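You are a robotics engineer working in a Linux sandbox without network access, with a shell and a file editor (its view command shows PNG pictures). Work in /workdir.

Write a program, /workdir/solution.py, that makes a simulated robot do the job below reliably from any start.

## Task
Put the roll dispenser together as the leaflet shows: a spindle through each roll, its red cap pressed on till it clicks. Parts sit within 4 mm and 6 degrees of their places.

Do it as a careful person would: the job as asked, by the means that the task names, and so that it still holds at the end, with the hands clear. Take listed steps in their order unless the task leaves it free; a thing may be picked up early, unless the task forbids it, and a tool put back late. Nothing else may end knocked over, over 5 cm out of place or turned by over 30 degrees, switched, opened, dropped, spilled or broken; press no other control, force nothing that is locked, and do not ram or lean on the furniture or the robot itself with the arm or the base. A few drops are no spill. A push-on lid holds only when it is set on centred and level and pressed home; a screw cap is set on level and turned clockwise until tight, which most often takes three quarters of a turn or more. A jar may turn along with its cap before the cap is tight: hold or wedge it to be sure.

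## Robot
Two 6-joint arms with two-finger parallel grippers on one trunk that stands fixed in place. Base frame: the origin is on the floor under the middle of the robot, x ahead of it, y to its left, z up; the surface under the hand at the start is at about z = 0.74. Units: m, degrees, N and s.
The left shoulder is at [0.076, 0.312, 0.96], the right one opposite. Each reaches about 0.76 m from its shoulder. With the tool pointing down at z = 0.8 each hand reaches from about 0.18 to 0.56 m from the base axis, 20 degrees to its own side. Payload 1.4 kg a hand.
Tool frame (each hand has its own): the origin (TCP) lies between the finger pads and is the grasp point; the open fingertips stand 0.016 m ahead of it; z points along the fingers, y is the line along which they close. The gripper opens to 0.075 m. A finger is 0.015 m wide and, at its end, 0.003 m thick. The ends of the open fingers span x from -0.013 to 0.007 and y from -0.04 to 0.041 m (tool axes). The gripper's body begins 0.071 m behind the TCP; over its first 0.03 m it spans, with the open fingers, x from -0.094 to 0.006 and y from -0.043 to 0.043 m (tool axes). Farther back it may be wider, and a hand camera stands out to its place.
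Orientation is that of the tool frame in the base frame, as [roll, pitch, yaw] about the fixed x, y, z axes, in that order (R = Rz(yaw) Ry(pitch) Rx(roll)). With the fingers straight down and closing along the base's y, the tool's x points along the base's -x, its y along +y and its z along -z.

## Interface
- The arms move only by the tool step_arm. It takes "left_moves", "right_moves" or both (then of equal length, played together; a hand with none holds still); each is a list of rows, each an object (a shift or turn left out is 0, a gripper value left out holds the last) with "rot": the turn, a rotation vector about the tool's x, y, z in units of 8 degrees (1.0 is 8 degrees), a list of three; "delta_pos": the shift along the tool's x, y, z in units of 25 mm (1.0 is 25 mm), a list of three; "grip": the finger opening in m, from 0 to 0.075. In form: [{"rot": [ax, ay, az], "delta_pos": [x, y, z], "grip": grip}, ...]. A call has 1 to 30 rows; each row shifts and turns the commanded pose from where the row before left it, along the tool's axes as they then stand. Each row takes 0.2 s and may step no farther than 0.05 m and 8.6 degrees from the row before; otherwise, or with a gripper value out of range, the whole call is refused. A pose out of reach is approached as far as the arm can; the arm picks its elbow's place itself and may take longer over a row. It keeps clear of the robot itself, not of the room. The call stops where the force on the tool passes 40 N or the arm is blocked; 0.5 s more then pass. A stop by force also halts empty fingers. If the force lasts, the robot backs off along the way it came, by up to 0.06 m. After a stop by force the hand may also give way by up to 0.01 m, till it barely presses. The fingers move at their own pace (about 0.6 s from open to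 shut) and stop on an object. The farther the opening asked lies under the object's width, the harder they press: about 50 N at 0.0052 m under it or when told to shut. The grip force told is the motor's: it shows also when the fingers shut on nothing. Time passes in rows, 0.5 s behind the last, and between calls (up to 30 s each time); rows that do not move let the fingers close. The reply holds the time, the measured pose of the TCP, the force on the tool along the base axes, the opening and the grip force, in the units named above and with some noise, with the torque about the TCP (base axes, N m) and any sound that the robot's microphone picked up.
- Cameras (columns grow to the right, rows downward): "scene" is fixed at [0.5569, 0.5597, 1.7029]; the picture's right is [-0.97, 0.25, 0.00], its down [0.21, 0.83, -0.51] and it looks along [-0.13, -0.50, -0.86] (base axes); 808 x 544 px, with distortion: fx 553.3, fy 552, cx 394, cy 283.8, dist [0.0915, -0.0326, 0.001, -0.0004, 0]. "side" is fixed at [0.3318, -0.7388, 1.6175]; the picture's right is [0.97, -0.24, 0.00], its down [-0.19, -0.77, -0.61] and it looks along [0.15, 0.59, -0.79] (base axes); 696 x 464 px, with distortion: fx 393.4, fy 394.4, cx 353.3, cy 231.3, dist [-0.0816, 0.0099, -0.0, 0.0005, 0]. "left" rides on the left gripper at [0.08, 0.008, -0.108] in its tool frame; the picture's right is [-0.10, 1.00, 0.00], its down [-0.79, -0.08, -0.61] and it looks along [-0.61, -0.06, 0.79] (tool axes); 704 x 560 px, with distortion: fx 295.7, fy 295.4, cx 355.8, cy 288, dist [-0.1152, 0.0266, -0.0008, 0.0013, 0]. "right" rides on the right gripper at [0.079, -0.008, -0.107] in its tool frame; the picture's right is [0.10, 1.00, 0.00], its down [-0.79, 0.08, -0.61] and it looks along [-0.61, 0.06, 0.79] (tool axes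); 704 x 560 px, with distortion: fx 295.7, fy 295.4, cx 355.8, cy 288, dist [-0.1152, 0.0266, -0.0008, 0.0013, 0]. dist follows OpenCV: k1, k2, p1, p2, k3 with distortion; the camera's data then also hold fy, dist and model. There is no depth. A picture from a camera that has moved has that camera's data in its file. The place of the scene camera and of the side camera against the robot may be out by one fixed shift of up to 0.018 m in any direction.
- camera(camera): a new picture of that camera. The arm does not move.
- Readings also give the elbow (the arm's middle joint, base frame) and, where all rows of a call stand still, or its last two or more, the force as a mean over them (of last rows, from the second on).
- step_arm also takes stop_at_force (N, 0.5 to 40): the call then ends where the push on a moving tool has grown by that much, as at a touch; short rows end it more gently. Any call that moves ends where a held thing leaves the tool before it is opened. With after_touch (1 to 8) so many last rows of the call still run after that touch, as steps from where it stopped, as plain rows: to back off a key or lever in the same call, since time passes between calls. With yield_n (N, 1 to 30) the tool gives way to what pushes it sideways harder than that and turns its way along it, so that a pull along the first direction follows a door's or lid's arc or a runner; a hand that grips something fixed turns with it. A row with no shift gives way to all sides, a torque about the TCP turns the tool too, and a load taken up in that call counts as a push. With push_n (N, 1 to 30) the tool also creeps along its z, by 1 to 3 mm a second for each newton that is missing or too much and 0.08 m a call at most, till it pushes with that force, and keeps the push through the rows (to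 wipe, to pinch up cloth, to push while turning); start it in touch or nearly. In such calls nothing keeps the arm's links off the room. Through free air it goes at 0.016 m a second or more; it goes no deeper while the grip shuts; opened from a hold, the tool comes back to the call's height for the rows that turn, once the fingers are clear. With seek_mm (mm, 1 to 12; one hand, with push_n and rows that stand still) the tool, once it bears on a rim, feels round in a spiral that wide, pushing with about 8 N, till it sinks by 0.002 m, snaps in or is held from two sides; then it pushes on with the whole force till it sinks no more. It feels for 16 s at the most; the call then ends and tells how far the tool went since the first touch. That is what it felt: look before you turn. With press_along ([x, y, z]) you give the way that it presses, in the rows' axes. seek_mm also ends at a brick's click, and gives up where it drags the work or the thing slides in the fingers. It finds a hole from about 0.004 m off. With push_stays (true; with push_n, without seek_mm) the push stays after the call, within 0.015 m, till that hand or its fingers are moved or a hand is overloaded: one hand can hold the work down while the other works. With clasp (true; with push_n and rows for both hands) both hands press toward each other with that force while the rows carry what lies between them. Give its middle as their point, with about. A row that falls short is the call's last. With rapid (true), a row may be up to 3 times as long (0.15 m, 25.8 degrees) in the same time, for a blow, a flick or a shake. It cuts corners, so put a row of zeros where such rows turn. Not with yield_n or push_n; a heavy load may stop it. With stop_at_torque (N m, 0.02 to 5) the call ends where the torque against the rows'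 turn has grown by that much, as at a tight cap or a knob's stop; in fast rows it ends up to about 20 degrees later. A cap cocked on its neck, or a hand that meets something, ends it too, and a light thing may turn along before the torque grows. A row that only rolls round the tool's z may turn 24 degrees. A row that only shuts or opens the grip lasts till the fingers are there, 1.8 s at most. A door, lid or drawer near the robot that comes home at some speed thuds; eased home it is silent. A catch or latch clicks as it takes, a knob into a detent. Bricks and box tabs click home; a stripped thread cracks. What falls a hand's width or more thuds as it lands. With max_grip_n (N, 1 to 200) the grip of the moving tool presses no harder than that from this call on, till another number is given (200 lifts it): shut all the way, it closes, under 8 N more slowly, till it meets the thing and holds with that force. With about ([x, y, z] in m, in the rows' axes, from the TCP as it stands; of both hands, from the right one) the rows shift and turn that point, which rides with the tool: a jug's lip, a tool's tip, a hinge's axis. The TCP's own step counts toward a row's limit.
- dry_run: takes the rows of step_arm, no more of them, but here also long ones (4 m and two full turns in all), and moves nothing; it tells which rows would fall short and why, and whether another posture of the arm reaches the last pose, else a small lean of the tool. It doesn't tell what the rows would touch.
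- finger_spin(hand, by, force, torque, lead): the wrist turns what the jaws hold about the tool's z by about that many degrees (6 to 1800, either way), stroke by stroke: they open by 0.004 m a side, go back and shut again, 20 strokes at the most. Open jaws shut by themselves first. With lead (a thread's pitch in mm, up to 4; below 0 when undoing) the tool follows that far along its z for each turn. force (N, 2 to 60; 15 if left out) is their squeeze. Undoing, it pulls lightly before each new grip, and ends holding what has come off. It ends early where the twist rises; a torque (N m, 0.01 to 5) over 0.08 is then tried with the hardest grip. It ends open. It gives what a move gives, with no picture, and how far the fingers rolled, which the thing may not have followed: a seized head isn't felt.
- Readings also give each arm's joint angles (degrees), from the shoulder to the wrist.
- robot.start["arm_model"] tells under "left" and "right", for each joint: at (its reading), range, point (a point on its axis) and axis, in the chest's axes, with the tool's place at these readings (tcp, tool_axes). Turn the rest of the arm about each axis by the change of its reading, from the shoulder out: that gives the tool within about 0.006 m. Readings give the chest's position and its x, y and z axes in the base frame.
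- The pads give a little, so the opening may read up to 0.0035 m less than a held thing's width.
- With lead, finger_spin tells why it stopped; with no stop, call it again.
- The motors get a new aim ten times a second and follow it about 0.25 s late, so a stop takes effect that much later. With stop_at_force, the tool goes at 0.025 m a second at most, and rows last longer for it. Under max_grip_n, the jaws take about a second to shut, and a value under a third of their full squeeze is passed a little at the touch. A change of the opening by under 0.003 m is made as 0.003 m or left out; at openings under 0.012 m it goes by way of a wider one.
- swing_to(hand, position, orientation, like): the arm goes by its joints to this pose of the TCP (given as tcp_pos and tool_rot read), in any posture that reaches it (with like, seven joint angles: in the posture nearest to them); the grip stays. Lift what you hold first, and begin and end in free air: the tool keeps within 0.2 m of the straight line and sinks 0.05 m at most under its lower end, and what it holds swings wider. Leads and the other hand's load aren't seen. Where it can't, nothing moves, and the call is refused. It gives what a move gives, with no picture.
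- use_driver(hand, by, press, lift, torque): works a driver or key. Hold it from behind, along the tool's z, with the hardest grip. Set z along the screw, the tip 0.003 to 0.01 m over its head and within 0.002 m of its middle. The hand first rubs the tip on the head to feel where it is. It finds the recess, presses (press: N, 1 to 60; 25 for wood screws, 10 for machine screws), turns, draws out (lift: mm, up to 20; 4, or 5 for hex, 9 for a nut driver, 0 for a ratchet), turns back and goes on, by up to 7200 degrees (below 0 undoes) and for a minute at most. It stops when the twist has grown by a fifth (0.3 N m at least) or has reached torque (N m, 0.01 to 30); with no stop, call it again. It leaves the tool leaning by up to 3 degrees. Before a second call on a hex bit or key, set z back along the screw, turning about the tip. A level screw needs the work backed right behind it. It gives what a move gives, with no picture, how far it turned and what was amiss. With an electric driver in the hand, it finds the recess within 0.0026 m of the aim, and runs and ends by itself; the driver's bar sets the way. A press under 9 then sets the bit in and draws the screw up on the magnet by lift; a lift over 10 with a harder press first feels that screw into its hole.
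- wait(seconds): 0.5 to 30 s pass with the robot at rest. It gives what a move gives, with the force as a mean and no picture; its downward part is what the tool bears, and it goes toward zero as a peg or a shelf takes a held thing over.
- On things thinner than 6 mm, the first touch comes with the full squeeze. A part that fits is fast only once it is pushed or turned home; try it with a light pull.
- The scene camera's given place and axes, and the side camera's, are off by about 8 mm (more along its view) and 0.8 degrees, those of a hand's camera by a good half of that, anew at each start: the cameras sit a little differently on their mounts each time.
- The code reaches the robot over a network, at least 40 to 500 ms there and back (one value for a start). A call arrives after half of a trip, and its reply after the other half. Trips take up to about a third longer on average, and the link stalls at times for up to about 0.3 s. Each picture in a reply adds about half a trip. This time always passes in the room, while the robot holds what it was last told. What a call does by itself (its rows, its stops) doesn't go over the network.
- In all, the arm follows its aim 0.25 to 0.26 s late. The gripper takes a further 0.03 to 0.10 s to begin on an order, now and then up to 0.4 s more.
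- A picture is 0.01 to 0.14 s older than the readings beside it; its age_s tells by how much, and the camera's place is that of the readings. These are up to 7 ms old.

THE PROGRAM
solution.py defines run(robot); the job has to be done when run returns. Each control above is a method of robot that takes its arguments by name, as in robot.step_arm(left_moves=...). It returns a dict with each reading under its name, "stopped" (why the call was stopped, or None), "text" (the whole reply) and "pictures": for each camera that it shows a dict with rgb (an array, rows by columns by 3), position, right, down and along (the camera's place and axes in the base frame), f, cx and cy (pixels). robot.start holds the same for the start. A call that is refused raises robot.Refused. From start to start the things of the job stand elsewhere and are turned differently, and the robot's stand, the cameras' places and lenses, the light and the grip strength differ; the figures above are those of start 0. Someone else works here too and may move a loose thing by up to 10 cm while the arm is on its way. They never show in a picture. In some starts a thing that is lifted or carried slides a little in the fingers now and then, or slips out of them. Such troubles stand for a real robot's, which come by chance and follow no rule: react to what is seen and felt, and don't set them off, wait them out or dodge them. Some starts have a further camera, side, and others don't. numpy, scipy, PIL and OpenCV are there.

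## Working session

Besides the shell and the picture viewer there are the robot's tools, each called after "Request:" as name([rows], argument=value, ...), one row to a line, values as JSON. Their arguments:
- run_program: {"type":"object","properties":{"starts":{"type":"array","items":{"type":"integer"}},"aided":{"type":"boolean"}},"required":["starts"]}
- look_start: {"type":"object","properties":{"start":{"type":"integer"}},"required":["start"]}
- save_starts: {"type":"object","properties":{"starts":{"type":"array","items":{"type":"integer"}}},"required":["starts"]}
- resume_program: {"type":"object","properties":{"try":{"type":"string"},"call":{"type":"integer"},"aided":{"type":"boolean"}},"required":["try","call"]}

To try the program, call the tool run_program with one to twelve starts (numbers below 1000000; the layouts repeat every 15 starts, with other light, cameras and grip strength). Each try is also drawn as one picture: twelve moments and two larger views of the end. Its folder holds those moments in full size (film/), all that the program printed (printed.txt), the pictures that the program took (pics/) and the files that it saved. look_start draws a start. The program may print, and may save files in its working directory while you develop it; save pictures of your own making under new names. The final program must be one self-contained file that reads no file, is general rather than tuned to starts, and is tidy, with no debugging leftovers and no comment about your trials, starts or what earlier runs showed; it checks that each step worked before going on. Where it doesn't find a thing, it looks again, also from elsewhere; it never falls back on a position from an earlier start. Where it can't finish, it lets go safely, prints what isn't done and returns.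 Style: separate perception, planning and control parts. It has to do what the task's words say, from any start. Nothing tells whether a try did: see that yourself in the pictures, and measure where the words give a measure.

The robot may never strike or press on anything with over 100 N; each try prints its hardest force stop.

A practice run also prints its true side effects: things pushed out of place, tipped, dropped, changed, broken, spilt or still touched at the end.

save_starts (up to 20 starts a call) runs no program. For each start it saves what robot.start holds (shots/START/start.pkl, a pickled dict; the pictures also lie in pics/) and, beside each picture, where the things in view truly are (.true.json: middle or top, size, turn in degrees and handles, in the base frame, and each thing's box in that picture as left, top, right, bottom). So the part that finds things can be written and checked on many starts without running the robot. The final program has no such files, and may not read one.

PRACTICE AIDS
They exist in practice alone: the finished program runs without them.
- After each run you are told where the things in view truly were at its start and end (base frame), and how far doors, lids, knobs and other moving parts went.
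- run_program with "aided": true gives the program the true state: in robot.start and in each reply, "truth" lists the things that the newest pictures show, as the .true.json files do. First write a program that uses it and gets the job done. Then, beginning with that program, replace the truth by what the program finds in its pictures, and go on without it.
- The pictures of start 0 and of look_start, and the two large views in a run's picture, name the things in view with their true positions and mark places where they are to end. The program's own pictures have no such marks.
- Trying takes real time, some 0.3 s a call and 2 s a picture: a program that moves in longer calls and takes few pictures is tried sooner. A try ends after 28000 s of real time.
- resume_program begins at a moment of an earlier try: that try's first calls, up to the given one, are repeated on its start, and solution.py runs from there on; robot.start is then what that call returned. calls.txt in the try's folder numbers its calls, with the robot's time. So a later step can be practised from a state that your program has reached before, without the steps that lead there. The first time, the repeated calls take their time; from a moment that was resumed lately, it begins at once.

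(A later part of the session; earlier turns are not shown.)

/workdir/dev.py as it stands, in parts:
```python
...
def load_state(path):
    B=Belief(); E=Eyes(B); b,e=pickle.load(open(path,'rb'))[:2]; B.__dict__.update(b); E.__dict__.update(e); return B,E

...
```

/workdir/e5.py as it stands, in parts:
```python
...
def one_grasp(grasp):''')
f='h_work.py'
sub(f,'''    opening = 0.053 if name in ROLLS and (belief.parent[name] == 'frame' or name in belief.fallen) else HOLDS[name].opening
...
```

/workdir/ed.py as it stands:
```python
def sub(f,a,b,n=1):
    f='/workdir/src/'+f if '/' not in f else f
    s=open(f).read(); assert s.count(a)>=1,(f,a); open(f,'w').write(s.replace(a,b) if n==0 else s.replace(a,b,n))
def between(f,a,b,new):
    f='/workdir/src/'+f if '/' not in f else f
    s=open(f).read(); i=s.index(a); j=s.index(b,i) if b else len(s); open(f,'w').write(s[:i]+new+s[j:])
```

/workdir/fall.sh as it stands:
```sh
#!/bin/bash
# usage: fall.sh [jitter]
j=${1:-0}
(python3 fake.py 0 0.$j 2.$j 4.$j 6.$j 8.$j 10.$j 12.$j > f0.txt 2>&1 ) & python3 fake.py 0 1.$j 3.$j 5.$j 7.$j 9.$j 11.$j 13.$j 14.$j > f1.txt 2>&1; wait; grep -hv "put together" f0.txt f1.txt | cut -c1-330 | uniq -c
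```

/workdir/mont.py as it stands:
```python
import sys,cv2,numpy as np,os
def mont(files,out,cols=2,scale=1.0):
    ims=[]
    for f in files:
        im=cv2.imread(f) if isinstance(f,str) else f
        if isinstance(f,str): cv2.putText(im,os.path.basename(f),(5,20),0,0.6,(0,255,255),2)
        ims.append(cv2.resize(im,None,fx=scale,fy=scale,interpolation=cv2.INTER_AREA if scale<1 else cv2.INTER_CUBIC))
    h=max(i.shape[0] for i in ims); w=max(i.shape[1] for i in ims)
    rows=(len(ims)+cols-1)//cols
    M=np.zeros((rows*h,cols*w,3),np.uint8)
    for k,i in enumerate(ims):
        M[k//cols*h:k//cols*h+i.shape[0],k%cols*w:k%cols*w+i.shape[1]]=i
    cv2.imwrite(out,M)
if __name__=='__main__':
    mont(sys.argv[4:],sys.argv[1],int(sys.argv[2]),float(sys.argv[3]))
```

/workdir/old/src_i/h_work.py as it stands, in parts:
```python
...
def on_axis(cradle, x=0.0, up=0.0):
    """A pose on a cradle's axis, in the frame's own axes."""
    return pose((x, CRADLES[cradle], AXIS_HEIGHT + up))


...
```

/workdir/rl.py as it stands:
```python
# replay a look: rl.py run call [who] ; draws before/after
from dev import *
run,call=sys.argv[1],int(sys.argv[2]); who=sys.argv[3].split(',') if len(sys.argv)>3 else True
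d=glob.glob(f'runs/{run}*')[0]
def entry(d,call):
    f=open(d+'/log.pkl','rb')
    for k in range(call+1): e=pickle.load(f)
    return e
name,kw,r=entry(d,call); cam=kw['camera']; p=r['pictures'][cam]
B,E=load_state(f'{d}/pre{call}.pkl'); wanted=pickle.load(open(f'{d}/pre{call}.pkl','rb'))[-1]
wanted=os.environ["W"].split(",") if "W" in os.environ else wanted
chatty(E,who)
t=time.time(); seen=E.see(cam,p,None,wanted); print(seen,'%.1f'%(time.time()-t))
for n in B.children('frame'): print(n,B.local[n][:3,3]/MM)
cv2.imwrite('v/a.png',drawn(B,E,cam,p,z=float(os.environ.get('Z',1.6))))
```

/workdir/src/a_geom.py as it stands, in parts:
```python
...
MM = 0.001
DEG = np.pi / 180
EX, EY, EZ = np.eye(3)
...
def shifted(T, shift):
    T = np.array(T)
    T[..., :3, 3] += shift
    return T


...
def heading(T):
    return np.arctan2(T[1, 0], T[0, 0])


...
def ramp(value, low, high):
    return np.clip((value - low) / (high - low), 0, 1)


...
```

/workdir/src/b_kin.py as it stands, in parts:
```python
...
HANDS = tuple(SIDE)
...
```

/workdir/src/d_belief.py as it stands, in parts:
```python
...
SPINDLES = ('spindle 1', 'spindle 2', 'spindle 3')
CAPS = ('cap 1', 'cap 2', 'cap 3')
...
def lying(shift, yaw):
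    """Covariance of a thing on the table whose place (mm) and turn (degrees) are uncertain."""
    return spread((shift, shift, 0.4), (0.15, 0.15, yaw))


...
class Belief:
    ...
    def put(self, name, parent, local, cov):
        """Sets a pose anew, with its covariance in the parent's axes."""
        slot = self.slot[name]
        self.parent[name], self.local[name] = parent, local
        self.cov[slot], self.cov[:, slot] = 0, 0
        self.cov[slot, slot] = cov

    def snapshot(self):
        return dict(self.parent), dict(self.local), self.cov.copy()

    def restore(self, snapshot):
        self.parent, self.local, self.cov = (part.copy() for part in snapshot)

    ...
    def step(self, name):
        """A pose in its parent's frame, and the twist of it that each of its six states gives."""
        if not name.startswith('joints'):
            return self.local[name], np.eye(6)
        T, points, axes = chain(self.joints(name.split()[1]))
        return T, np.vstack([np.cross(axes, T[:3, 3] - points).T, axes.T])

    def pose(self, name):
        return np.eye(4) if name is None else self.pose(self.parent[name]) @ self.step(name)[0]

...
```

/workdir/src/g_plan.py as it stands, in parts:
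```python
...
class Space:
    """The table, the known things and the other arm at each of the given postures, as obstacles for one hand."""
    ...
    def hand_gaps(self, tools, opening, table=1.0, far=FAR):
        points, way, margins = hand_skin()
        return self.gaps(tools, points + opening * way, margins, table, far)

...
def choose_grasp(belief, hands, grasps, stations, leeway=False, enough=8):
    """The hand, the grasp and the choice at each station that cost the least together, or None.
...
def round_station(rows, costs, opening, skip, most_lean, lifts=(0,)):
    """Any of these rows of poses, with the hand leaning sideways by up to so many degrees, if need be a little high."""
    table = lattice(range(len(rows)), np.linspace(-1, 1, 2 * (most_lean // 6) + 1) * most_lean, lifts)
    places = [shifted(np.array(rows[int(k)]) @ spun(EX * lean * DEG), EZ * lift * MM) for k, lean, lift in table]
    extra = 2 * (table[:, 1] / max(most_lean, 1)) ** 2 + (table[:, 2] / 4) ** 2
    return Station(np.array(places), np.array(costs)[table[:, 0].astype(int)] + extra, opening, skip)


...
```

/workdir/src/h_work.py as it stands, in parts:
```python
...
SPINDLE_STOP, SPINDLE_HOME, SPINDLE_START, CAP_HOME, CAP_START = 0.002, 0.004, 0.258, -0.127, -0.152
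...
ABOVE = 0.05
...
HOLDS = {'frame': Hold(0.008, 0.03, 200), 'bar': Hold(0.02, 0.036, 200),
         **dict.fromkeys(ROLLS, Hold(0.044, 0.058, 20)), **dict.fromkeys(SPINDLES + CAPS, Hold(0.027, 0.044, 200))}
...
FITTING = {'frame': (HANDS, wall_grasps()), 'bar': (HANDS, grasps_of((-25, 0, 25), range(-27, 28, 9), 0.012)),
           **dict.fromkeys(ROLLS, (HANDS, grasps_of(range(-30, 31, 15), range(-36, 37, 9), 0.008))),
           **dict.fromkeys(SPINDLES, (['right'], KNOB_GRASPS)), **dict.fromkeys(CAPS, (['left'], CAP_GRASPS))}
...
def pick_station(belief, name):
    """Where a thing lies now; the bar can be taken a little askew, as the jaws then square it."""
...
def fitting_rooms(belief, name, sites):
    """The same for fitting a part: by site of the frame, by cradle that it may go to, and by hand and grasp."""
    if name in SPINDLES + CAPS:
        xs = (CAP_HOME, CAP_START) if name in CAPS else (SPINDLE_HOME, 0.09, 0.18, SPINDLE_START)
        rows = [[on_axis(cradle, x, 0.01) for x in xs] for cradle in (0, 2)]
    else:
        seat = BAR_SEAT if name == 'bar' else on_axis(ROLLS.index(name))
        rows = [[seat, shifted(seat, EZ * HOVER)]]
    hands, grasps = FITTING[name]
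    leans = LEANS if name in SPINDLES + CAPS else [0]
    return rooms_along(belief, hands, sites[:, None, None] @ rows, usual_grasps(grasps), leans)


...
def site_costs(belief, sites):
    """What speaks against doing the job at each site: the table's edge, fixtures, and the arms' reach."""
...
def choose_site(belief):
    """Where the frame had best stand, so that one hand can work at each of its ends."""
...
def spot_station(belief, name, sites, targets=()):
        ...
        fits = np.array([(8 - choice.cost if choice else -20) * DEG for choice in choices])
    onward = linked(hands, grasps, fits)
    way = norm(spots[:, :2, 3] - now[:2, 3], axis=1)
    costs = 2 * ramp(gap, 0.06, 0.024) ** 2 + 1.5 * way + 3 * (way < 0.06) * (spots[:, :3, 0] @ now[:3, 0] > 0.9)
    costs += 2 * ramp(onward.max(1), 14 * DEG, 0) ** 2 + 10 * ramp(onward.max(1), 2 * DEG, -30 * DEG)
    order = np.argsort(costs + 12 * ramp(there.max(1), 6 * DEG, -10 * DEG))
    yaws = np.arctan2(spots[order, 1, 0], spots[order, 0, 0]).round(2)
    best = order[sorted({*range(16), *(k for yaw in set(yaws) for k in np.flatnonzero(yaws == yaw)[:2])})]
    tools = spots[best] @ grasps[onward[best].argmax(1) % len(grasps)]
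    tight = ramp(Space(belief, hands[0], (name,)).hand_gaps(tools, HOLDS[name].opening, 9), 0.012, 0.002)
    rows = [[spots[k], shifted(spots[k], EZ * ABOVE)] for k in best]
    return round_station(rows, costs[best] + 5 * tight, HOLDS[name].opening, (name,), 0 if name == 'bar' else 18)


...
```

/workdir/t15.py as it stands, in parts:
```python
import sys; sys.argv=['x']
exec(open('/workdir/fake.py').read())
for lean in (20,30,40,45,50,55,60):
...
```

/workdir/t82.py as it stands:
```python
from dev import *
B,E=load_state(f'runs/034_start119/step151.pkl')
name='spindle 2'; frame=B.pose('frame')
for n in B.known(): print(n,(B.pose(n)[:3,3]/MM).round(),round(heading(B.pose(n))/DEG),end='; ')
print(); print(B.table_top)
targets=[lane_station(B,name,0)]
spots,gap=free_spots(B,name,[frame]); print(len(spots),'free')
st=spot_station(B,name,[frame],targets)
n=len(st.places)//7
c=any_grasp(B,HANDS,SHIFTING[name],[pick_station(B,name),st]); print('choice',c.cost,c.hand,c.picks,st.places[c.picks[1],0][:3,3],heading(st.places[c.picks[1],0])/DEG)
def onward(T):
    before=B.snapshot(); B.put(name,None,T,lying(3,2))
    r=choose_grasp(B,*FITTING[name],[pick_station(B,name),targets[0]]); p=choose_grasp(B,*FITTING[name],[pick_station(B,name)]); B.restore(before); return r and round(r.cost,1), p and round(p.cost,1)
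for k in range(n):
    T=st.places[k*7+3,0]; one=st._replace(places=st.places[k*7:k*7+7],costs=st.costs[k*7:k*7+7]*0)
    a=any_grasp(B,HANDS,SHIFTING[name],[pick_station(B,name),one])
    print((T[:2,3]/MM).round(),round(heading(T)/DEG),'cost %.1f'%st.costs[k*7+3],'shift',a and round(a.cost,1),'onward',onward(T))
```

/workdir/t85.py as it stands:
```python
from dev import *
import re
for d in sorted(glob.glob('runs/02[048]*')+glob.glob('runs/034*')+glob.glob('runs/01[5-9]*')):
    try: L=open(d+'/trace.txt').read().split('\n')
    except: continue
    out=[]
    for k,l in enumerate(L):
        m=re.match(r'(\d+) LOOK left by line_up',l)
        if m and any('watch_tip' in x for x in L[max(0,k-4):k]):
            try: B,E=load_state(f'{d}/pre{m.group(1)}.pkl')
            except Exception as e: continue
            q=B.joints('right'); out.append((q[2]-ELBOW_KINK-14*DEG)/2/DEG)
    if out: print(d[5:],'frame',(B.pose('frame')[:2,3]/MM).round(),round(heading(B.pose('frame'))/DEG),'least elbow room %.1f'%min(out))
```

```bash
cd /workdir; time python3 t82.py; cat fake.py
```

```text
leaflet [ 720. -321.  740.] -89; frame [ 379. -164.  740.] -108; rest [ 467. -491.  740.] -59; green roll [ 451. -186.  775.] -108; white roll [ 393. -169.  776.] -108; brown roll [ 338. -148.  776.] -108; bar [ 537. -734.  751.] 21; spindle 1 [ 393. -172.  776.] -108; spindle 2 [ 473. -500.  761.] -59; spindle 3 [ 525. -469.  761.] -60; cap 1 [494. 304. 754.] 108; cap 2 [435. 188. 754.] -63; cap 3 [492. 305. 754.] -61; 
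(array([ 0.18, -0.82]), array([1.01, 0.39]))
90 free
choice 7.9510765041401745 right [np.int64(21), np.int64(17)] [0.25 0.12 0.75] 90.0
[250. 150.] 90 cost 6.4 shift 1.9 onward (None, None)
[310. 120.] 60 cost 6.6 shift 1.9 onward (None, None)
[250. 120.] 90 cost 6.6 shift 1.3 onward (None, None)
[250.  90.] 90 cost 7.4 shift 1.1 onward (None, None)
[310.  90.] 60 cost 7.8 shift 1.3 onward (None, None)
[ 580. -390.] 120 cost 6.5 shift 5.1 onward (np.float64(2.0), np.float64(1.6))
[250. 180.] 90 cost 6.5 shift 2.8 onward (None, None)
[310. 150.] 60 cost 6.7 shift 3.0 onward (None, None)
[ 580. -270.] 90 cost 5.4 shift 3.4 onward (np.float64(2.3), np.float64(2.0))
[ 580. -240.] 90 cost 5.9 shift 2.9 onward (np.float64(2.7), np.float64(2.1))
[ 580. -420.] 120 cost 6.0 shift 5.2 onward (np.float64(1.4), np.float64(1.1))
[ 580. -270.] -90 cost 5.4 shift 2.7 onward (np.float64(1.8), np.float64(1.2))
[ 580. -300.] -90 cost 6.0 shift 3.7 onward (np.float64(2.0), np.float64(1.4))
[ 580. -300.] 90 cost 5.9 shift 3.9 onward (np.float64(2.0), np.float64(1.4))
[ 580. -360.] -60 cost 7.2 shift 3.3 onward (None, None)
[ 580. -210.] 90 cost 6.6 shift None onward (np.float64(3.7), np.float64(3.2))
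[ 580. -390.] -60 cost 6.2 shift None onward (None, None)
[ 580. -210.] -120 cost 6.7 shift None onward (np.float64(0.9), np.float64(0.3))
[ 580. -180.] -120 cost 7.5 shift None onward (np.float64(2.3), np.float64(0.3))
[580. 180.] -30 cost 6.9 shift None onward (None, None)
[580. 180.] 150 cost 6.9 shift None onward (None, None)
[520. 210.] 150 cost 7.2 shift None onward (None, None)
[520. 210.] -30 cost 7.2 shift None onward (None, None)
[580. 210.] 30 cost 7.6 shift None onward (None, None)
[520. 240.] 0 cost 7.8 shift None onward (None, None)
[490. 240.] 0 cost 7.8 shift None onward (None, None)
[460. 240.] 180 cost 7.8 shift None onward (np.float64(2.6), np.float64(2.3))
[490. 240.] 180 cost 7.8 shift None onward (np.float64(3.0), np.float64(2.7))
[580. 210.] -150 cost 16.9 shift None onward (None, np.float64(0.6))
"""Offline kinematic stand-in for the robot: exercises planner + job logic."""
import sys,os
os.environ['OMP_NUM_THREADS']=os.environ['OPENBLAS_NUM_THREADS']='1'
_argv=sys.argv; __name__='x'
exec(open('/workdir/top.py').read())
import traceback
LEAFLET={0:(.722,-.065,-85),1:(.689,.23,-94),2:(.698,.038,-89),3:(.741,.095,-90),4:(.627,-.284,-88),5:(.732,-.383,-75),6:(.726,.118,-85),7:(.725,-.064,-79),8:(.743,.14,-78),9:(.713,.05,-92),10:(.672,.276,-89),11:(.738,-.239,-83),12:(.769,-.051,-95),13:(.724,.122,-94),14:(.714,-.322,-89)}
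def tops():
    if not os.path.exists('/workdir/tops.pkl'):
        out={}
        for s in range(15):
            st=start_of(s); B,E=fresh(st); E.see('scene',st['pictures']['scene']); out[s]=B.table_top
        pickle.dump(out,open('/workdir/tops.pkl','wb'))
    return pickle.load(open('/workdir/tops.pkl','rb'))
def near(sh,p):
    p=p[((p>sh.low-.007)&(p<sh.high+.007)).all(1)]
    return sh.distance(p).min() if len(p) else 1
class Fake:
    class Refused(Exception): pass
    def __init__(s,start,verbose=0,jitter=0):
        st=start_of(start); s.layout=start%15; s.verbose=verbose; s.rng=np.random.default_rng(start+100*jitter)
        s.P=true_poses(truth(start)); x,y,a=LEAFLET[s.layout]; s.P['leaflet']=flat_pose(x,y,TABLE,a*DEG)
        if jitter:
            D=flat_pose(*s.rng.normal(size=2)*0.008,0,s.rng.normal()*1*DEG); s.P={n:D@T for n,T in s.P.items()}
        for n in s.P:
            if n not in SPINDLES: s.P[n]=flat_pose(*s.P[n][:2,3],0,heading(s.P[n]))@stance(n)
        if s.P['rest'][:3,0]@s.P['spindle 1'][:3,0]<0: s.P['rest']=s.P['rest']@HALF_TURN
        for n,T in zip(SPINDLES,REST_SLOTS): s.P[n]=s.P['rest']@T
        s.P0=dict(s.P)
        s.tool={h:read_pose(st,h) for h in HANDS}; s.aim=dict(s.tool); s.w=dict.fromkeys(HANDS,OPEN); s.held={h:None for h in HANDS}
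        s.t=0; s.pics=0; s.calls=0; s.cpu=time.process_time(); s.compute=0; s.worst=0; s.heard=None; s.clicked=set(); s.on_rest=set(SPINDLES); s.frames=[]
        s.mount={h:inverse(s.tool[h])@pose(st['pictures'][h]['position'],Rotation.from_matrix(np.c_[st['pictures'][h]['right'],st['pictures'][h]['down'],st['pictures'][h]['along']]).as_matrix()) for h in HANDS}
        s.start=s.reply(); s.start['pictures']=dict.fromkeys(('scene','left','right')); s.touch={}; s.pushed={}
    def reply(s):
        r={'time':s.t,'stopped':None,'text':'','heard':s.heard}; s.heard=None
        for h in HANDS:
            r[h+'_tcp_pos']=s.tool[h][:3,3]; r[h+'_tool_rot']=Rotation.from_matrix(s.tool[h][:3,:3]).as_euler('xyz',degrees=True); r[h+'_width']=s.w[h]; r[h+'_wrist_force']=[0,0,0]
        s.cpu=time.process_time(); return r
    def enter(s):
        d=time.process_time()-s.cpu; s.compute+=d; s.worst=max(s.worst,d); s.t+=d+0.3; s.calls+=1
        if s.verbose>1 and d>1.5: print('      [compute %.1f]'%d,[f.name for f in traceback.extract_stack()[3:-2]][-5:])
    def wait(s,seconds): s.enter(); s.t+=seconds; return s.reply()
    def camera(s,camera): s.enter(); s.pics+=1; s.t+=0.7; r=s.reply(); r['pictures']={camera:None}; return r
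    def step_arm(s,left_moves=None,right_moves=None,max_grip_n=None,rapid=False):
        s.enter(); M={h:m for h,m in (('left',left_moves),('right',right_moves)) if m}
        n=len(next(iter(M.values()))); assert 1<=n<=30 and all(len(m)==n for m in M.values()); s.t+=0.2*n+0.5
        for k in range(n):
            for h,m in M.items():
                r=m[k]; dp=np.array(r['delta_pos'])*.025; dr=np.array(r['rot'])*8*DEG
                if norm(dp)>0.05*(1+2*rapid) or norm(dr)>8.6*DEG*(1+2*rapid): raise s.Refused('row too long %s %s'%(dp,dr/DEG))
                s.aim[h]=s.aim[h]@pose(dp,turn(dr))
                q=solve_joints(shifted(s.aim[h],-shoulder(h))); q0=q
                for _ in range(25*bool(norm(s.job.arms.push[h].force))): q=q+0.4*(q0-lead_for(s.job.arms.push[h],q)-q)
                before=s.tool[h]; s.tool[h]=shifted(chain(q)[0],shoulder(h))
                if 'grip' in r: s.grip(h,r['grip'])
                if s.held[h]:
                    name,local=s.held[h]; T=s.tool[h]@local; s.P[name]=T
                    if name in SPINDLES and norm(before[:3,3]-s.tool[h][:3,3])>2*MM: s.on_rest.discard(name)
                if s.w[h]<2*MM:
                    for name in ('bar',*ROLLS):
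                        tip=apply(s.tool[h],EZ*.014); d=SH[name].distance(apply(inverse(s.P[name]),tip[None]))[0]
                        if d<0.012 and abs((s.tool[h]-before)[2,3])<1*MM: s.P[name]=shifted(s.P[name],(s.tool[h]-before)[:3,3]*(1,1,0))
                if k==n-1 or s.job.arms.push[h] is s.pushed.get(h): s.check(h)
        s.pushed=dict(s.job.arms.push)
        if s.held['left'] and s.held['left'][0] in CAPS and norm(s.job.arms.push['left'].force)>(10,30)[len(s.clicked)==1] and s.held['left'][0] not in s.clicked:
            s.clicked.add(s.held['left'][0]); s.heard='snap'
        return s.reply()
    def check(s,h):
        pts,way,_=hand_skin(); W=apply(s.tool[h],pts+s.w[h]*way); load=s.held[h] and s.held[h][0]
        where=[f.name for f in traceback.extract_stack() if f.name.startswith(('fit_','seat_','place_','shift','hook','begin','inspect','recover'))]
        def note(a,b,d):
            if d<0: key=(where[-1] if where else '',a,b); s.touch[key]=min(s.touch.get(key,0),round(float(d)/MM,1))
        note(h,'table',W[:,2].min()-TABLE)
        for n,T in s.P.items():
            if n!=load and norm(T[:3,3]-s.tool[h][:3,3])<0.45: note(h,n,near(SH[n],apply(inverse(T),W)))
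        o=OTHER[h]; note(h,o,near(gripper_shape(round(s.w[o]/MM)),apply(inverse(s.tool[o]),W))-0.005)
        if load:
            L=apply(s.P[load],thing_skin(SH[load]))
            for n,T in s.P.items():
                if n!=load and not(load in SPINDLES+CAPS and where[-1] in('fit_spindle','fit_cap') and (n in ROLLS and load in SPINDLES or load in CAPS and n in SPINDLES or load in SPINDLES and n in CAPS)) and norm(T[:3,3]-s.P[load][:3,3])<0.45: note(load,n,near(SH[n],apply(inverse(T),L))+(-5.9*MM if load=='frame' else 3.5*MM))
    def grip(s,h,g):
        if g>=s.w[h]:
            if s.held[h]:
                name=s.held[h][0]; T=s.P[name]; s.held[h]=None; F=inverse(s.P['frame'])@T
                if name!='frame' and max(abs(F[:2,3]))<0.15 and (max(abs(F[:2,3]))<0.105 or name in CAPS):
                    if name in ROLLS or name=='bar': F[2,3]=AXIS_HEIGHT if name in ROLLS else BAR_SEAT[2,3]
                    if name in CAPS: F[0,3]=CAP_HOME
                    s.P[name]=s.P['frame']@levelled(F)
                else: s.P[name]=flat_pose(*T[:2,3],0,heading(T))@stance(name)
                s.frames.append(topview(s.P,'%d %s %s'%(s.layout,h,name),300))
                if s.verbose: print('   %5.0f %s let go %s at'%(s.t,h,name),(s.P[name][:3,3]/MM).round(),round(heading(s.P[name])/DEG),'lean %.0f'%(np.arccos(min(1,-s.tool[h][2,2]))/DEG))
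            s.w[h]=g; return
        s.w[h]=g
        if g==0:
            s.t+=1
            for name,T in s.P.items():
                if name in HOLDS and SH[name].distance(apply(inverse(T),apply(s.tool[h],[(0,0,.006),(0,0,.012),(-.006,0,.006)]))).min()<0.001 and (name!='frame' or not any(norm(s.P[r][:3,3]-T[:3,3])<.1 for r in ROLLS)):
                    s.w[h]=HOLDS[name].width; s.held[h]=(name,inverse(s.tool[h])@T)
                    if s.verbose: print('   %5.0f %s took %s'%(s.t,h,name),'lean %.0f'%(np.arccos(min(1,-s.tool[h][2,2]))/DEG))
                    break
class FakeEyes:
    def __init__(s,B,R): s.B,s.R=B,R
    def see(s,name,picture,tool=None,wanted=(),choosy=False):
        B,R=s.B,s.R; seen=set(); R.t+=1.2
        if name in HANDS: B.put('camera '+name,name,R.mount[name],spread(1,.1))
        else: B.table_top=TOPS[R.layout]
        for n in THINGS:
            T=R.P[n]
            if name in HANDS:
                p=apply(inverse(R.tool[name]@R.mount[name])@T,SH[n].patches[0][0])
                if ((p[:,2]>0.03)&(abs(p[:,0])<1.3*p[:,2])&(abs(p[:,1])<p[:,2])).mean()<0.3: continue
            par=B.parent.get(n,'rest' if n in R.on_rest and B.knows('rest') else None)
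            if not B.knows(par): continue
            B.put(n,par,inverse(B.pose(par))@T,spread(.5,.1)); seen.add(n)
            if n in CAPS: B.mouth_votes[n]+=0.35
        return seen
TOPS=tops()
def trial(start,verbose=0,jitter=0):
    R=Fake(start,verbose,jitter); J=Job(R); R.job=J; J.eyes=FakeEyes(J.belief,R)
    try: J.run()
    except Exception: traceback.print_exc(limit=-4)
    print('== %d: t %.0f calls %d pics %d compute %.0f (worst %.1f) real~%.0f min'%(start,R.t,R.calls,R.pics,R.compute,R.worst,(2.3*R.t+3*R.pics+120)/60),'frame',(R.P['frame'][:2,3]/MM).round(),round(heading(R.P['frame'])/DEG),'takes',len(R.frames),R.touch or '',flush=True)
    return R,J
if len(_argv)>1 and _argv[0].endswith('fake.py'):
    v=int(_argv[1]); ims=[]
    for a in _argv[2:]:
        R,J=trial(int(a.split('.')[0]),v,int((a+'.0').split('.')[1])); ims+=R.frames if len(_argv)==3 else R.frames[-1:]
    if ims: mont(ims,'/workdir/v/a.png',4,1.0)
real	0m4.294s
user	0m4.847s
sys	0m0.167s
```

```bash
cd /workdir; cat > e8.py <<'EOF'
from ed import *
sub('h_work.py','''        xs = (CAP_HOME, CAP_START) if name in CAPS else (SPINDLE_HOME, 0.09, 0.18, SPINDLE_START)
        rows = [[on_axis(cradle, x, 0.01) for x in xs] for cradle in (0, 2)]
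''','''        stops = [(x, 0.01) for x in ((CAP_HOME, CAP_START) if name in CAPS else (SPINDLE_HOME, 0.09, 0.18))]
        stops += [(SPINDLE_START + 0.01, 0.04)] * (name in SPINDLES)
        rows = [[on_axis(cradle, x, up) for x, up in stops] for cradle in (0, 2)]
''')
sub('h_work.py','''    tools = spots[best] @ grasps[onward[best].argmax(1) % len(grasps)]
    tight = ramp(Space(belief, hands[0], (name,)).hand_gaps(tools, HOLDS[name].opening, 9), 0.012, 0.002)
    rows = [[spots[k], shifted(spots[k], EZ * ABOVE)] for k in best]
    return round_station(rows, costs[best] + 5 * tight, HOLDS[name].opening, (name,), 0 if name == 'bar' else 18)
''','''    costs = [costs[k] + onward_cost(belief, name, spots[k], targets) for k in best]
    rows = [[spots[k], shifted(spots[k], EZ * ABOVE)] for k in best]
    lifts = (0, 4, 8) if belief.parent[name] in HANDS else (0,)
    return round_station(rows, costs, HOLDS[name].opening, (name,), 0 if name == 'bar' else 18, lifts)


def onward_cost(belief, name, spot, targets):
    """What it would cost to take a thing up at a spot for fitting."""
    before = belief.snapshot()
    belief.put(name, None, spot, lying(3, 2))
    choice = choose_grasp(belief, *FITTING[name], [pick_station(belief, name), *targets])
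    belief.restore(before)
    return choice.cost if choice else 8
''')
EOF
cp f0.txt f0_old.txt; cp f1.txt f1_old.txt
python3 e8.py
python3 - <<'EOF'
s=open('/workdir/fake.py').read()
s=s.replace("r[h+'_wrist_force']=[0,0,0]","r[h+'_wrist_force']=-s.job.arms.push[h].force if hasattr(s,'job') else np.zeros(3)")
open('/workdir/fake.py','w').write(s)
EOF
time python3 t82.py | head -5; grep -h == f0_old.txt f1_old.txt | cut -c1-200; time ./fall.sh 0
```

```text
leaflet [ 720. -321.  740.] -89; frame [ 379. -164.  740.] -108; rest [ 467. -491.  740.] -59; green roll [ 451. -186.  775.] -108; white roll [ 393. -169.  776.] -108; brown roll [ 338. -148.  776.] -108; bar [ 537. -734.  751.] 21; spindle 1 [ 393. -172.  776.] -108; spindle 2 [ 473. -500.  761.] -59; spindle 3 [ 525. -469.  761.] -60; cap 1 [494. 304. 754.] 108; cap 2 [435. 188. 754.] -63; cap 3 [492. 305. 754.] -61; 
(array([ 0.18, -0.82]), array([1.01, 0.39]))
90 free
choice 8.68854935973957 right [np.int64(41), np.int64(38)] [ 0.58 -0.39  0.75] 119.99999999999999
[250. 150.] 90 cost 14.4 shift 1.9 onward (None, None)
== 0: t 521 calls 264 pics 51 compute 24 (worst 13.4) real~25 min frame [395.  40.] -84 takes 15 
== 2: t 487 calls 250 pics 48 compute 17 (worst 9.5) real~23 min frame [365.  40.] -84 takes 14 {('fit_bar', 'bar', 'frame'): -0.9}
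== 4: t 550 calls 278 pics 54 compute 20 (worst 10.1) real~26 min frame [ 455. -160.] -96 takes 16 
== 6: t 514 calls 261 pics 51 compute 19 (worst 8.0) real~24 min frame [365. 240.] -72 takes 15 {('fit_bar', 'bar', 'frame'): -0.9}
== 8: t 608 calls 302 pics 59 compute 31 (worst 12.1) real~28 min frame [425. 340.] -108 takes 18 
== 10: t 615 calls 303 pics 60 compute 21 (worst 7.3) real~29 min frame [365. 340.] -96 takes 18 
== 12: t 481 calls 250 pics 48 compute 17 (worst 8.5) real~23 min frame [380.  60.] -72 takes 14 
== 1: t 570 calls 287 pics 57 compute 20 (worst 8.0) real~27 min frame [440. 300.] -108 takes 17 
== 3: t 533 calls 271 pics 53 compute 19 (worst 7.5) real~25 min frame [350. 120.] -84 takes 15 {('hook', 'right', 'bar'): -1.2, ('fit_bar', 'bar', 'frame'): -0.9}
== 5: t 550 calls 277 pics 53 compute 28 (worst 16.1) real~26 min frame [ 350. -180.] -78 takes 16 
== 7: t 517 calls 264 pics 51 compute 19 (worst 8.1) real~24 min frame [410. 100.] -66 takes 15 
== 9: t 505 calls 261 pics 51 compute 18 (worst 8.6) real~24 min frame [380. 100.] -102 takes 15 
== 11: t 575 calls 287 pics 57 compute 27 (worst 13.1) real~27 min frame [ 365. -220.] -114 takes 17 {('shift', 'right', 'table'): -0.2}
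== 13: t 477 calls 250 pics 48 compute 15 (worst 7.3) real~23 min frame [425. 100.] -78 takes 14 {('fit_bar', 'bar', 'frame'): -0.1}
== 14: t 615 calls 308 pics 60 compute 20 (worst 9.3) real~29 min frame [ 470. -140.] -96 takes 18 {('fit_bar', 'bar', 'frame'): -0.7}
      1 == 0: t 529 calls 267 pics 51 compute 29 (worst 14.5) real~25 min frame [395.  40.] -84 takes 15 
      1 == 2: t 492 calls 253 pics 48 compute 20 (worst 10.6) real~23 min frame [365.  40.] -84 takes 14 {('fit_bar', 'bar', 'frame'): -0.9}
      1 == 4: t 561 calls 279 pics 54 compute 37 (worst 12.3) real~26 min frame [ 425. -160.] -90 takes 16 
      1 == 6: t 522 calls 264 pics 51 compute 23 (worst 10.1) real~25 min frame [365. 240.] -72 takes 15 {('fit_bar', 'bar', 'frame'): -0.9}
      1 == 8: t 627 calls 305 pics 59 compute 43 (worst 16.9) real~29 min frame [425. 340.] -108 takes 18 
      1 == 10: t 619 calls 304 pics 60 compute 36 (worst 6.5) real~29 min frame [365. 340.] -96 takes 18 
      1 == 12: t 484 calls 253 pics 48 compute 17 (worst 8.2) real~23 min frame [380.  60.] -72 takes 14 
      1 == 1: t 580 calls 290 pics 57 compute 25 (worst 7.1) real~27 min frame [440. 300.] -108 takes 17 
      1 == 3: t 536 calls 273 pics 53 compute 24 (worst 8.1) real~25 min frame [335. 140.] -90 takes 15 {('hook', 'right', 'bar'): -1.2, ('fit_bar', 'bar', 'frame'): -0.9}
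      1 == 5: t 561 calls 280 pics 53 compute 37 (worst 19.4) real~26 min frame [ 350. -180.] -78 takes 16 
      1 == 7: t 521 calls 266 pics 51 compute 23 (worst 9.9) real~25 min frame [440. 100.] -72 takes 15 
      1 == 9: t 516 calls 264 pics 51 compute 22 (worst 9.5) real~24 min frame [380. 100.] -102 takes 15 
      1 == 11: t 600 calls 290 pics 57 compute 50 (worst 16.6) real~28 min frame [ 365. -220.] -114 takes 17 {('shift', 'right', 'table'): -0.2}
      1 == 13: t 480 calls 253 pics 48 compute 16 (worst 7.7) real~23 min frame [425. 100.] -78 takes 14 {('fit_bar', 'bar', 'frame'): -0.1}
      1 == 14: t 642 calls 311 pics 60 compute 44 (worst 13.0) real~30 min frame [ 470. -140.] -96 takes 18 {('fit_bar', 'bar', 'frame'): -0.7}
real	0m5.733s
user	0m6.350s
sys	0m0.147s

real	4m41.371s
user	8m8.997s
sys	0m20.078s
```

```bash
cd /workdir; python3 t85.py 2>&1 | sort -t' ' -k9 | awk '{print}' | head -60; grep -n "TROUBLE\|====\|PULL" runs/034_start117/trace.txt | cut -c1-260
```

```text
020_start81 frame [358. 241.] -73 least elbow room 10.0
034_start111 frame [349. 222.] -77 least elbow room 16.9
028_start96 frame [360. 239.] -79 least elbow room 24.5
018_start68 frame [346. 279.] -78 least elbow room 25.5
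015_start38 frame [379. 300.] -84 least elbow room 30.1
024_start93 frame [352. 125.] -84 least elbow room 30.9
034_start113 frame [351. 299.] -90 least elbow room 38.0
015_start55 frame [352. 339.] -89 least elbow room 39.0
028_start97 frame [418. 101.] -72 least elbow room 4.9
020_start85 frame [354. 343.] -91 least elbow room 41.0
018_start61 frame [475. 299.] -108 least elbow room 45.0
028_start106 frame [459. 301.] -105 least elbow room 45.3
018_start69 frame [394. 126.] -103 least elbow room 47.1
024_start91 frame [452. 305.] -109 least elbow room 48.5
028_start98 frame [479. 298.] -113 least elbow room 49.4
018_start73 frame [467. 119.] -85 least elbow room 8.2
034_start117 frame [448.  77.] -78 least elbow room 0.5
020_start87 frame [398.  59.] -73 least elbow room 10.4
019_start75 frame [398.  40.] -84 least elbow room 14.9
024_start90 frame [396.  35.] -84 least elbow room 15.9
019_start86 frame [ 334. -199.] -100 least elbow room 18.3
024_start95 frame [ 362. -181.] -71 least elbow room 2.9
020_start77 frame [347.  44.] -83 least elbow room 22.3
015_start44 frame [ 338. -158.] -101 least elbow room 24.6
024_start92 frame [350.  46.] -85 least elbow room 24.7
015_start41 frame [ 333. -198.] -102 least elbow room 26.5
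024_start94 frame [ 347. -238.] -113 least elbow room 28.5
020_start80 frame [ 334. -129.] -103 least elbow room 31.1
034_start119 frame [ 379. -163.] -108 least elbow room 43.3
018_start67 frame [420.  98.] -73 least elbow room 6.4
015_start42 frame [474.  83.] -76 least elbow room 7.0
028_start110 frame [ 333. -180.] -78 least elbow room 8.1
028_start104 frame [ 354. -158.] -70 least elbow room 9.0
018_start64 frame [ 446. -161.] -93 least elbow room 9.8
020_start89 frame [ 341. -152.] -70 least elbow room 9.9
16:==== place_frame() after call 15 t38
17:==== place_frame() after call 15 t38
32:==== seat_roll(0,) after call 29 t71
51:==== seat_roll(1,) after call 47 t95
59:TROUBLE Trouble('the white roll is no longer in the left hand') ['attempt', 'method', 'seat_roll', 'fetch', 'lift', 'line', 'play', 'play', 'check_loads']
65:==== look_for_fallen('white roll',) after call 60 t117
70:==== seat_roll(1,) after call 64 t127
93:==== seat_roll(2,) after call 87 t173
111:==== fit_spindle() after call 104 t196
142:PULL spindle 2 -0.03
146:==== fit_spindle() after call 137 t245
179:PULL spindle 3 0.07
191:==== adjust('brown roll', 2) after call 182 t325
205:==== adjust('spindle 2', 2) after call 195 t346
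224:PULL spindle 2 0.012
235:TROUBLE Trouble('the spindle 2 is not at its place yet') ['attempt', 'method', 'adjust']
241:==== adjust('spindle 2', 2) after call 231 t430
269:TROUBLE Trouble('the spindle 2 is not at its place yet') ['attempt', 'method', 'adjust']
275:==== adjust('spindle 2', 2) after call 266 t511
301:TROUBLE Trouble('the spindle 2 is not at its place yet') ['attempt', 'method', 'adjust']
307:==== fit_spindle() after call 299 t590
323:TROUBLE Trouble('the right hand cannot reach there') ['attempt', 'method', 'fit_spindle', 'thread', 'aim_spindle', 'line_up', 'go', 'way_to', 'joints_for']
333:==== look_for_fallen('spindle 1',) after call 324 t638
340:==== fit_spindle() after call 330 t678
356:==== look_for_fallen('spindle 1',) after call 346 t763
389:TROUBLE Trouble('the right hand cannot reach there') ['attempt', 'method', 'fit_spindle', 'thread', 'aim_spindle', 'line_up', 'go', 'way_to', 'joints_for']
405:==== look_for_fallen('spindle 1',) after call 393 t881
410:==== fit_spindle() after call 397 t901
424:==== look_for_fallen('spindle 1',) after call 410 t952
432:TROUBLE Trouble('the spindle 1 is out of reach') ['attempt', 'method', 'fit_spindle', 'choose_part', 'shift', 'hook']
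438:==== look_for_fallen('spindle 1',) after call 422 t1010
445:==== fit_spindle() after call 428 t1047
457:TROUBLE Trouble('the right hand cannot reach there') ['attempt', 'method', 'fit_spindle', 'thread', 'aim_spindle', 'line_up', 'go', 'settle', 'line', 'joints_for']
471:==== fit_spindle() after call 452 t1114
508:TROUBLE Trouble('the right hand cannot reach there') ['attempt', 'method', 'fit_spindle', 'thread', 'aim_spindle', 'line_up', 'go', 'way_to', 'joints_for']
521:==== look_for_fallen('spindle 1',) after call 500 t1201
528:==== fit_spindle() after call 506 t1242
543:==== look_for_fallen('spindle 1',) after call 521 t1297
613:==== fit_cap() after call 594 t1491
623:TROUBLE Trouble('the spindle 2 does not stand out far enough for its cap') ['attempt', 'method', 'fit_cap', 'hold_knob']
637:==== fit_cap() after call 617 t1536
648:TROUBLE Trouble('the spindle 2 does not stand out far enough for its cap') ['attempt', 'method', 'fit_cap', 'hold_knob']
662:==== fit_cap() after call 641 t1577
718:==== fit_cap() after call 688 t1652
728:TROUBLE Trouble('the spindle 2 does not stand out far enough for its cap') ['attempt', 'method', 'fit_cap', 'hold_knob']
742:==== fit_cap() after call 710 t1682
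751:TROUBLE Trouble('the spindle 2 does not stand out far enough for its cap') ['attempt', 'method', 'fit_cap', 'hold_knob']
775:    if self.troubles > MOST_TROUBLES: raise Enough(str(trouble))
```

```bash
cd /workdir; cat > t86.py <<'EOF'
from dev import *
import re
for d in sys.argv[1:]:
    d=glob.glob(f'runs/{d}')[0]
    steps=sorted(int(re.findall(r'step(\d+)',f)[0]) for f in glob.glob(d+'/step*.pkl'))
    B,E=load_state(f'{d}/step{steps[0]}.pkl')
    if not hasattr(B,'fallen'): B.fallen={}
    now=B.pose('frame'); site=choose_site(B)
    r=fitting_rooms(B,'spindle 1',site[None])[0]/DEG
    print(d,'now',(now[:2,3]/MM).round(),round(heading(now)/DEG),'site',(site[:2,3]/MM).round(),round(heading(site)/DEG),'cost %.1f'%site_costs(B,site[None])[0],'rooms',r.round(0).tolist())
EOF
python3 t86.py 034_start117 028_start97 024_start95 018_start67 018_start73 028_start110 028_start104 018_start64 020_start89 020_start81 020_start87 2>&1 | cut -c1-260; sed -n 307,332p runs/034_start117/trace.txt | cut -c1-250
```

```text
runs/034_start117 now [572.  23.] -96 site [455.  80.] -72 cost 1.8 rooms [[-9.0, -8.0, -10.0, 3.0, -12.0, 11.0, -10.0], [19.0, 20.0, -2.0, 18.0, -12.0, 15.0, 12.0]]
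runs/028_start97 now [538.  18.] -89 site [425. 100.] -72 cost 1.0 rooms [[-9.0, 6.0, 1.0, 14.0, -5.0, 12.0, -10.0], [19.0, 17.0, -0.0, 15.0, -6.0, 12.0, 20.0]]
runs/024_start95 now [ 369. -232.] 93 site [ 350. -180.] -72 cost 2.1 rooms [[-9.0, -8.0, -28.0, 2.0, -33.0, 16.0, -14.0], [-13.0, 9.0, -33.0, 21.0, -38.0, 26.0, -21.0]]
runs/018_start67 now [540.  21.] -89 site [425. 100.] -72 cost 1.0 rooms [[-9.0, 7.0, 1.0, 14.0, -5.0, 12.0, -10.0], [19.0, 17.0, -0.0, 15.0, -6.0, 12.0, 20.0]]
runs/018_start73 now [568.  49.] -91 site [380. 100.] -78 cost 2.9 rooms [[16.0, 14.0, 6.0, 13.0, -1.0, 9.0, 16.0], [13.0, 12.0, 3.0, 9.0, -2.0, 7.0, 14.0]]
runs/028_start110 now [ 364. -236.] 92 site [ 350. -180.] -72 cost 2.1 rooms [[-10.0, -8.0, -28.0, 0.0, -33.0, 16.0, -14.0], [-12.0, 8.0, -32.0, 20.0, -38.0, 25.0, -20.0]]
runs/028_start104 now [ 563. -205.] -96 site [ 350. -140.] -78 cost 4.1 rooms [[-10.0, 7.0, -24.0, 18.0, -31.0, 26.0, -14.0], [11.0, 24.0, -22.0, 28.0, -33.0, 32.0, -6.0]]
runs/018_start64 now [ 492. -258.] -92 site [ 455. -160.] -90 cost 1.8 rooms [[-9.0, -5.0, -16.0, 11.0, -23.0, 19.0, -11.0], [15.0, 23.0, -20.0, 30.0, -26.0, 30.0, 3.0]]
runs/020_start89 now [ 566. -208.] -96 site [ 350. -160.] -72 cost 3.9 rooms [[-10.0, -8.0, -28.0, 4.0, -34.0, 17.0, -17.0], [-15.0, 12.0, -32.0, 22.0, -38.0, 27.0, -23.0]]
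runs/020_start81 now [552. 171.] -95 site [365. 240.] -72 cost 1.8 rooms [[10.0, 9.0, 15.0, 7.0, 11.0, 3.0, 10.0], [6.0, 6.0, 15.0, 5.0, 10.0, -0.0, 5.0]]
runs/020_start87 now [569.  18.] -96 site [395.  60.] -72 cost 1.2 rooms [[5.0, 14.0, -2.0, 18.0, -12.0, 15.0, -10.0], [23.0, 21.0, -3.0, 17.0, -12.0, 13.0, 22.0]]
==== fit_spindle() after call 299 t590
  300 t595 approach>go>travel R n10 at[ 477 -414  834] F[-5  1  0] w44.9 lead[ 0  0  0  0  0 -1] push0   
301 RETAKE right 0.8s
303 LOOK right by confirm 6.6s rest:-8,-7,0/-1 bar:-11,-8,0/-1 ['MISSED', 'spindle 1']
304 LOOK scene by <genexpr> 0.9s frame:-3,-7,1/-1 rest:-8,-7,0/-1 s1:-8,-8,1/-1 c1:2,-4,0/0 c2:1,-4,-1/0 c3:0,-3,0/0
  305 t608 close_in>descend>line R n3 at[ 475 -406  798] F[-4  1  1] w44.9 lead[0 0 0 0 1 0] push0   
  306 t609 close_in>descend>line R n3 at[ 476 -405  768] F[0 0 1] w44.9 lead[0 0 0 0 1 0] push0   
  307 t610 take>close_in>grip R n1 at[ 476 -404  768] F[ 2 -2  2] w26.9 lead[ 0  1 -1  0  0  0] push0   
  308 t611 fetch>lift>line R n5 at[ 476 -404  825] F[ 0  0 -2] w26.9 lead[ 0  0 -1  1  0  0] push0   
  309 t615 watch_tip>go>travel L n16 at[514  92 968] F[-4  1 -1] w74.5 lead[ 0  0  0 -1  0  0] push0   
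  310 t618 line_up>go>travel R n8 at[ 647 -255  816] F[-4  0 -2] w26.9 lead[ 0  2 -3  1  1 -1] push0 on frame [123.6  70.7  77.5] [367.5  70.6  72. ]  
311 LOOK left by line_up 2.2s frame:-3,-6,1/-1 rest:-8,-7,0/-1 green:-2,-7,0/-1 white:-3,-6,1/-1 brown:-3,-6,0/-1 bar:-11,-8,0/-1 s1:-5,-7,4/175
  312 t621 go>settle>line R n4 at[ 660 -259  814] F[-6  0 -1] w26.9 lead[ 0  2 -4  3  1 -1] push0 on frame [125.8  79.1  76.9] [369.7  79.9  73.3]  
  313 t622 go>settle>line R n1 at[ 654 -258  812] F[-4  1  1] w26.9 lead[ 0  2 -4  2  1 -1] push0 on frame [123.4  75.1  80. ] [367.3  74.8  72.1]  
  314 t623 go>settle>line R n1 at[ 651 -260  805] F[-30   3  -4] w26.9 lead[ 0  1 -4  1  1  0] push0 on frame [123.9  72.   74.5] [367.7  71.2  64.8]  
315 LOOK left by line_up 2.1s frame:-3,-6,1/-1 rest:-8,-7,0/-1 green:-2,-7,0/-1 white:-3,-6,1/-1 brown:-3,-6,0/-1 bar:-11,-8,0/-1 s1:-4,-1,13/168
TROUBLE Trouble('the right hand cannot reach there') ['attempt', 'method', 'fit_spindle', 'thread', 'aim_spindle', 'line_up', 'go', 'way_to', 'joints_for']
  316 t626 attempt>empty_hand>exert L n1 at[513  92 967] F[-2  0 -1] w74.5 lead[ 0  0  0 -1  0  0] push0   
  317 t627 attempt>empty_hand>exert R n1 at[ 650 -260  805] F[-28   2  -4] w26.9 lead[ 0  1 -4  1  1  0] push0 on frame [113.2  65.3  80.6] [357.2  65.5  77.1]  
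  318 t628 empty_hand>set_down_here>line R n2 at[ 653 -260  800] F[ 6  0 -2] w26.9 lead[ 0  1 -3  1  1  0] push0   
  319 t629 empty_hand>let_go>grip R n1 at[ 653 -260  800] F[4 0 0] w42.0 lead[ 0  1 -3  1  1  0] push0   
  320 t630 let_go>back_off>line R n5 at[ 631 -275  857] F[ 6 -1 -1] w42.0 lead[0 0 0 0 0 0] push0   
  321 t634 park>retire>travel L n16 at[269 423 969] F[2 1 1] w74.5 lead[-1  0  0  0  0  1] push0   
  322 t638 park>retire>travel R n13 at[ 271 -417  971] F[2 0 0] w42.0 lead[-1  0  0  0  0  0] push0   
323 LOOK scene by take_stock 4.5s frame:-3,-6,1/-1 rest:-8,-7,0/-1 s1:153,177,10/161 c1:2,-3,0/0 c2:2,-4,-1/0 c3:0,-3,0/0
324 LOOK side by take_stock 4.5s frame:-3,-6,1/-1 rest:-8,-7,0/-1 green:-2,-7,0/-1 white:-3,-6,1/-1 brown:-3,-6,0/-1 bar:-11,-8,0/-1 s1:-6,-7,-1/-176 s2:-5,-1,-1/-1 c1:2,-3,0/0 c2:2,-4,-1/0 c3:0,-3,0/0
```

```bash
cd /workdir; Z=1.2 python3 rl.py 034_start117 311 "spindle 1" ; cp v/a.png v/b.png; Z=1.2 python3 rl.py 034_start117 315 "spindle 1"; cp v/a.png v/c.png; python3 mont.py v/a.png 2 1.0 v/b.png v/c.png; sed -n 111,141p runs/034_start117/trace.txt | grep LOOK | cut -c1-220
```

```text
    spindle 1 left sd10.8 159 m0.96 c0.99 e148 sh0.72 surp 9.3 [ 600.33 -128.39  817.11] -71
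{'spindle 1', 'white roll', 'bar', 'rest', 'leaflet', 'green roll', 'frame', 'brown roll'} 2.4
green roll [-0.18 77.18 35.65]
white roll [ 0.76 16.73 35.87]
brown roll [ -0.11 -44.74  35.42]
spindle 2 [ 13.16 -44.08  34.62]
spindle 3 [-1.66 15.52 36.76]
    spindle 1 left sd11.4 158 m0.94 c0.99 e142 sh0.72 surp 26.2 [ 598.73 -125.19  818.99] -71
    spindle 1 left sd21.4 159 m0.94 c0.99 e143 sh0.72 surp 28.3 [ 597.88 -120.52  823.24] -71
{'leaflet', 'bar', 'brown roll', 'green roll', 'rest', 'spindle 1', 'white roll', 'frame'} 2.5
green roll [-0.11 77.16 35.62]
white roll [ 0.82 16.71 35.87]
brown roll [  0.01 -44.79  35.4 ]
spindle 2 [ 13.17 -44.09  34.61]
spindle 3 [-1.66 15.52 36.76]
106 LOOK right by confirm 0.9s rest:-8,-6,0/0 bar:-10,-7,0/-1 s1:-8,-6,1/0 s2:-7,-7,0/0 s3:-7,-7,0/0
113 LOOK left by line_up 2.2s frame:-4,-5,0/-1 rest:-8,-6,0/0 green:-3,-6,-1/-1 white:-3,-5,0/-1 brown:-4,-5,-1/-1 bar:-11,-7,0/-1 s1:-7,-9,0/-1 s2:-5,-8,-2/13 s3:-7,-7,0/0
117 LOOK left by line_up 1.9s frame:-4,-5,0/-1 rest:-8,-6,0/0 green:-3,-6,-1/-1 white:-3,-5,0/-1 brown:-4,-4,-1/-1 bar:-11,-7,0/-1 s1:-7,-7,1/-1 s2:-6,-7,-1/33 s3:-7,-8,0/0
```

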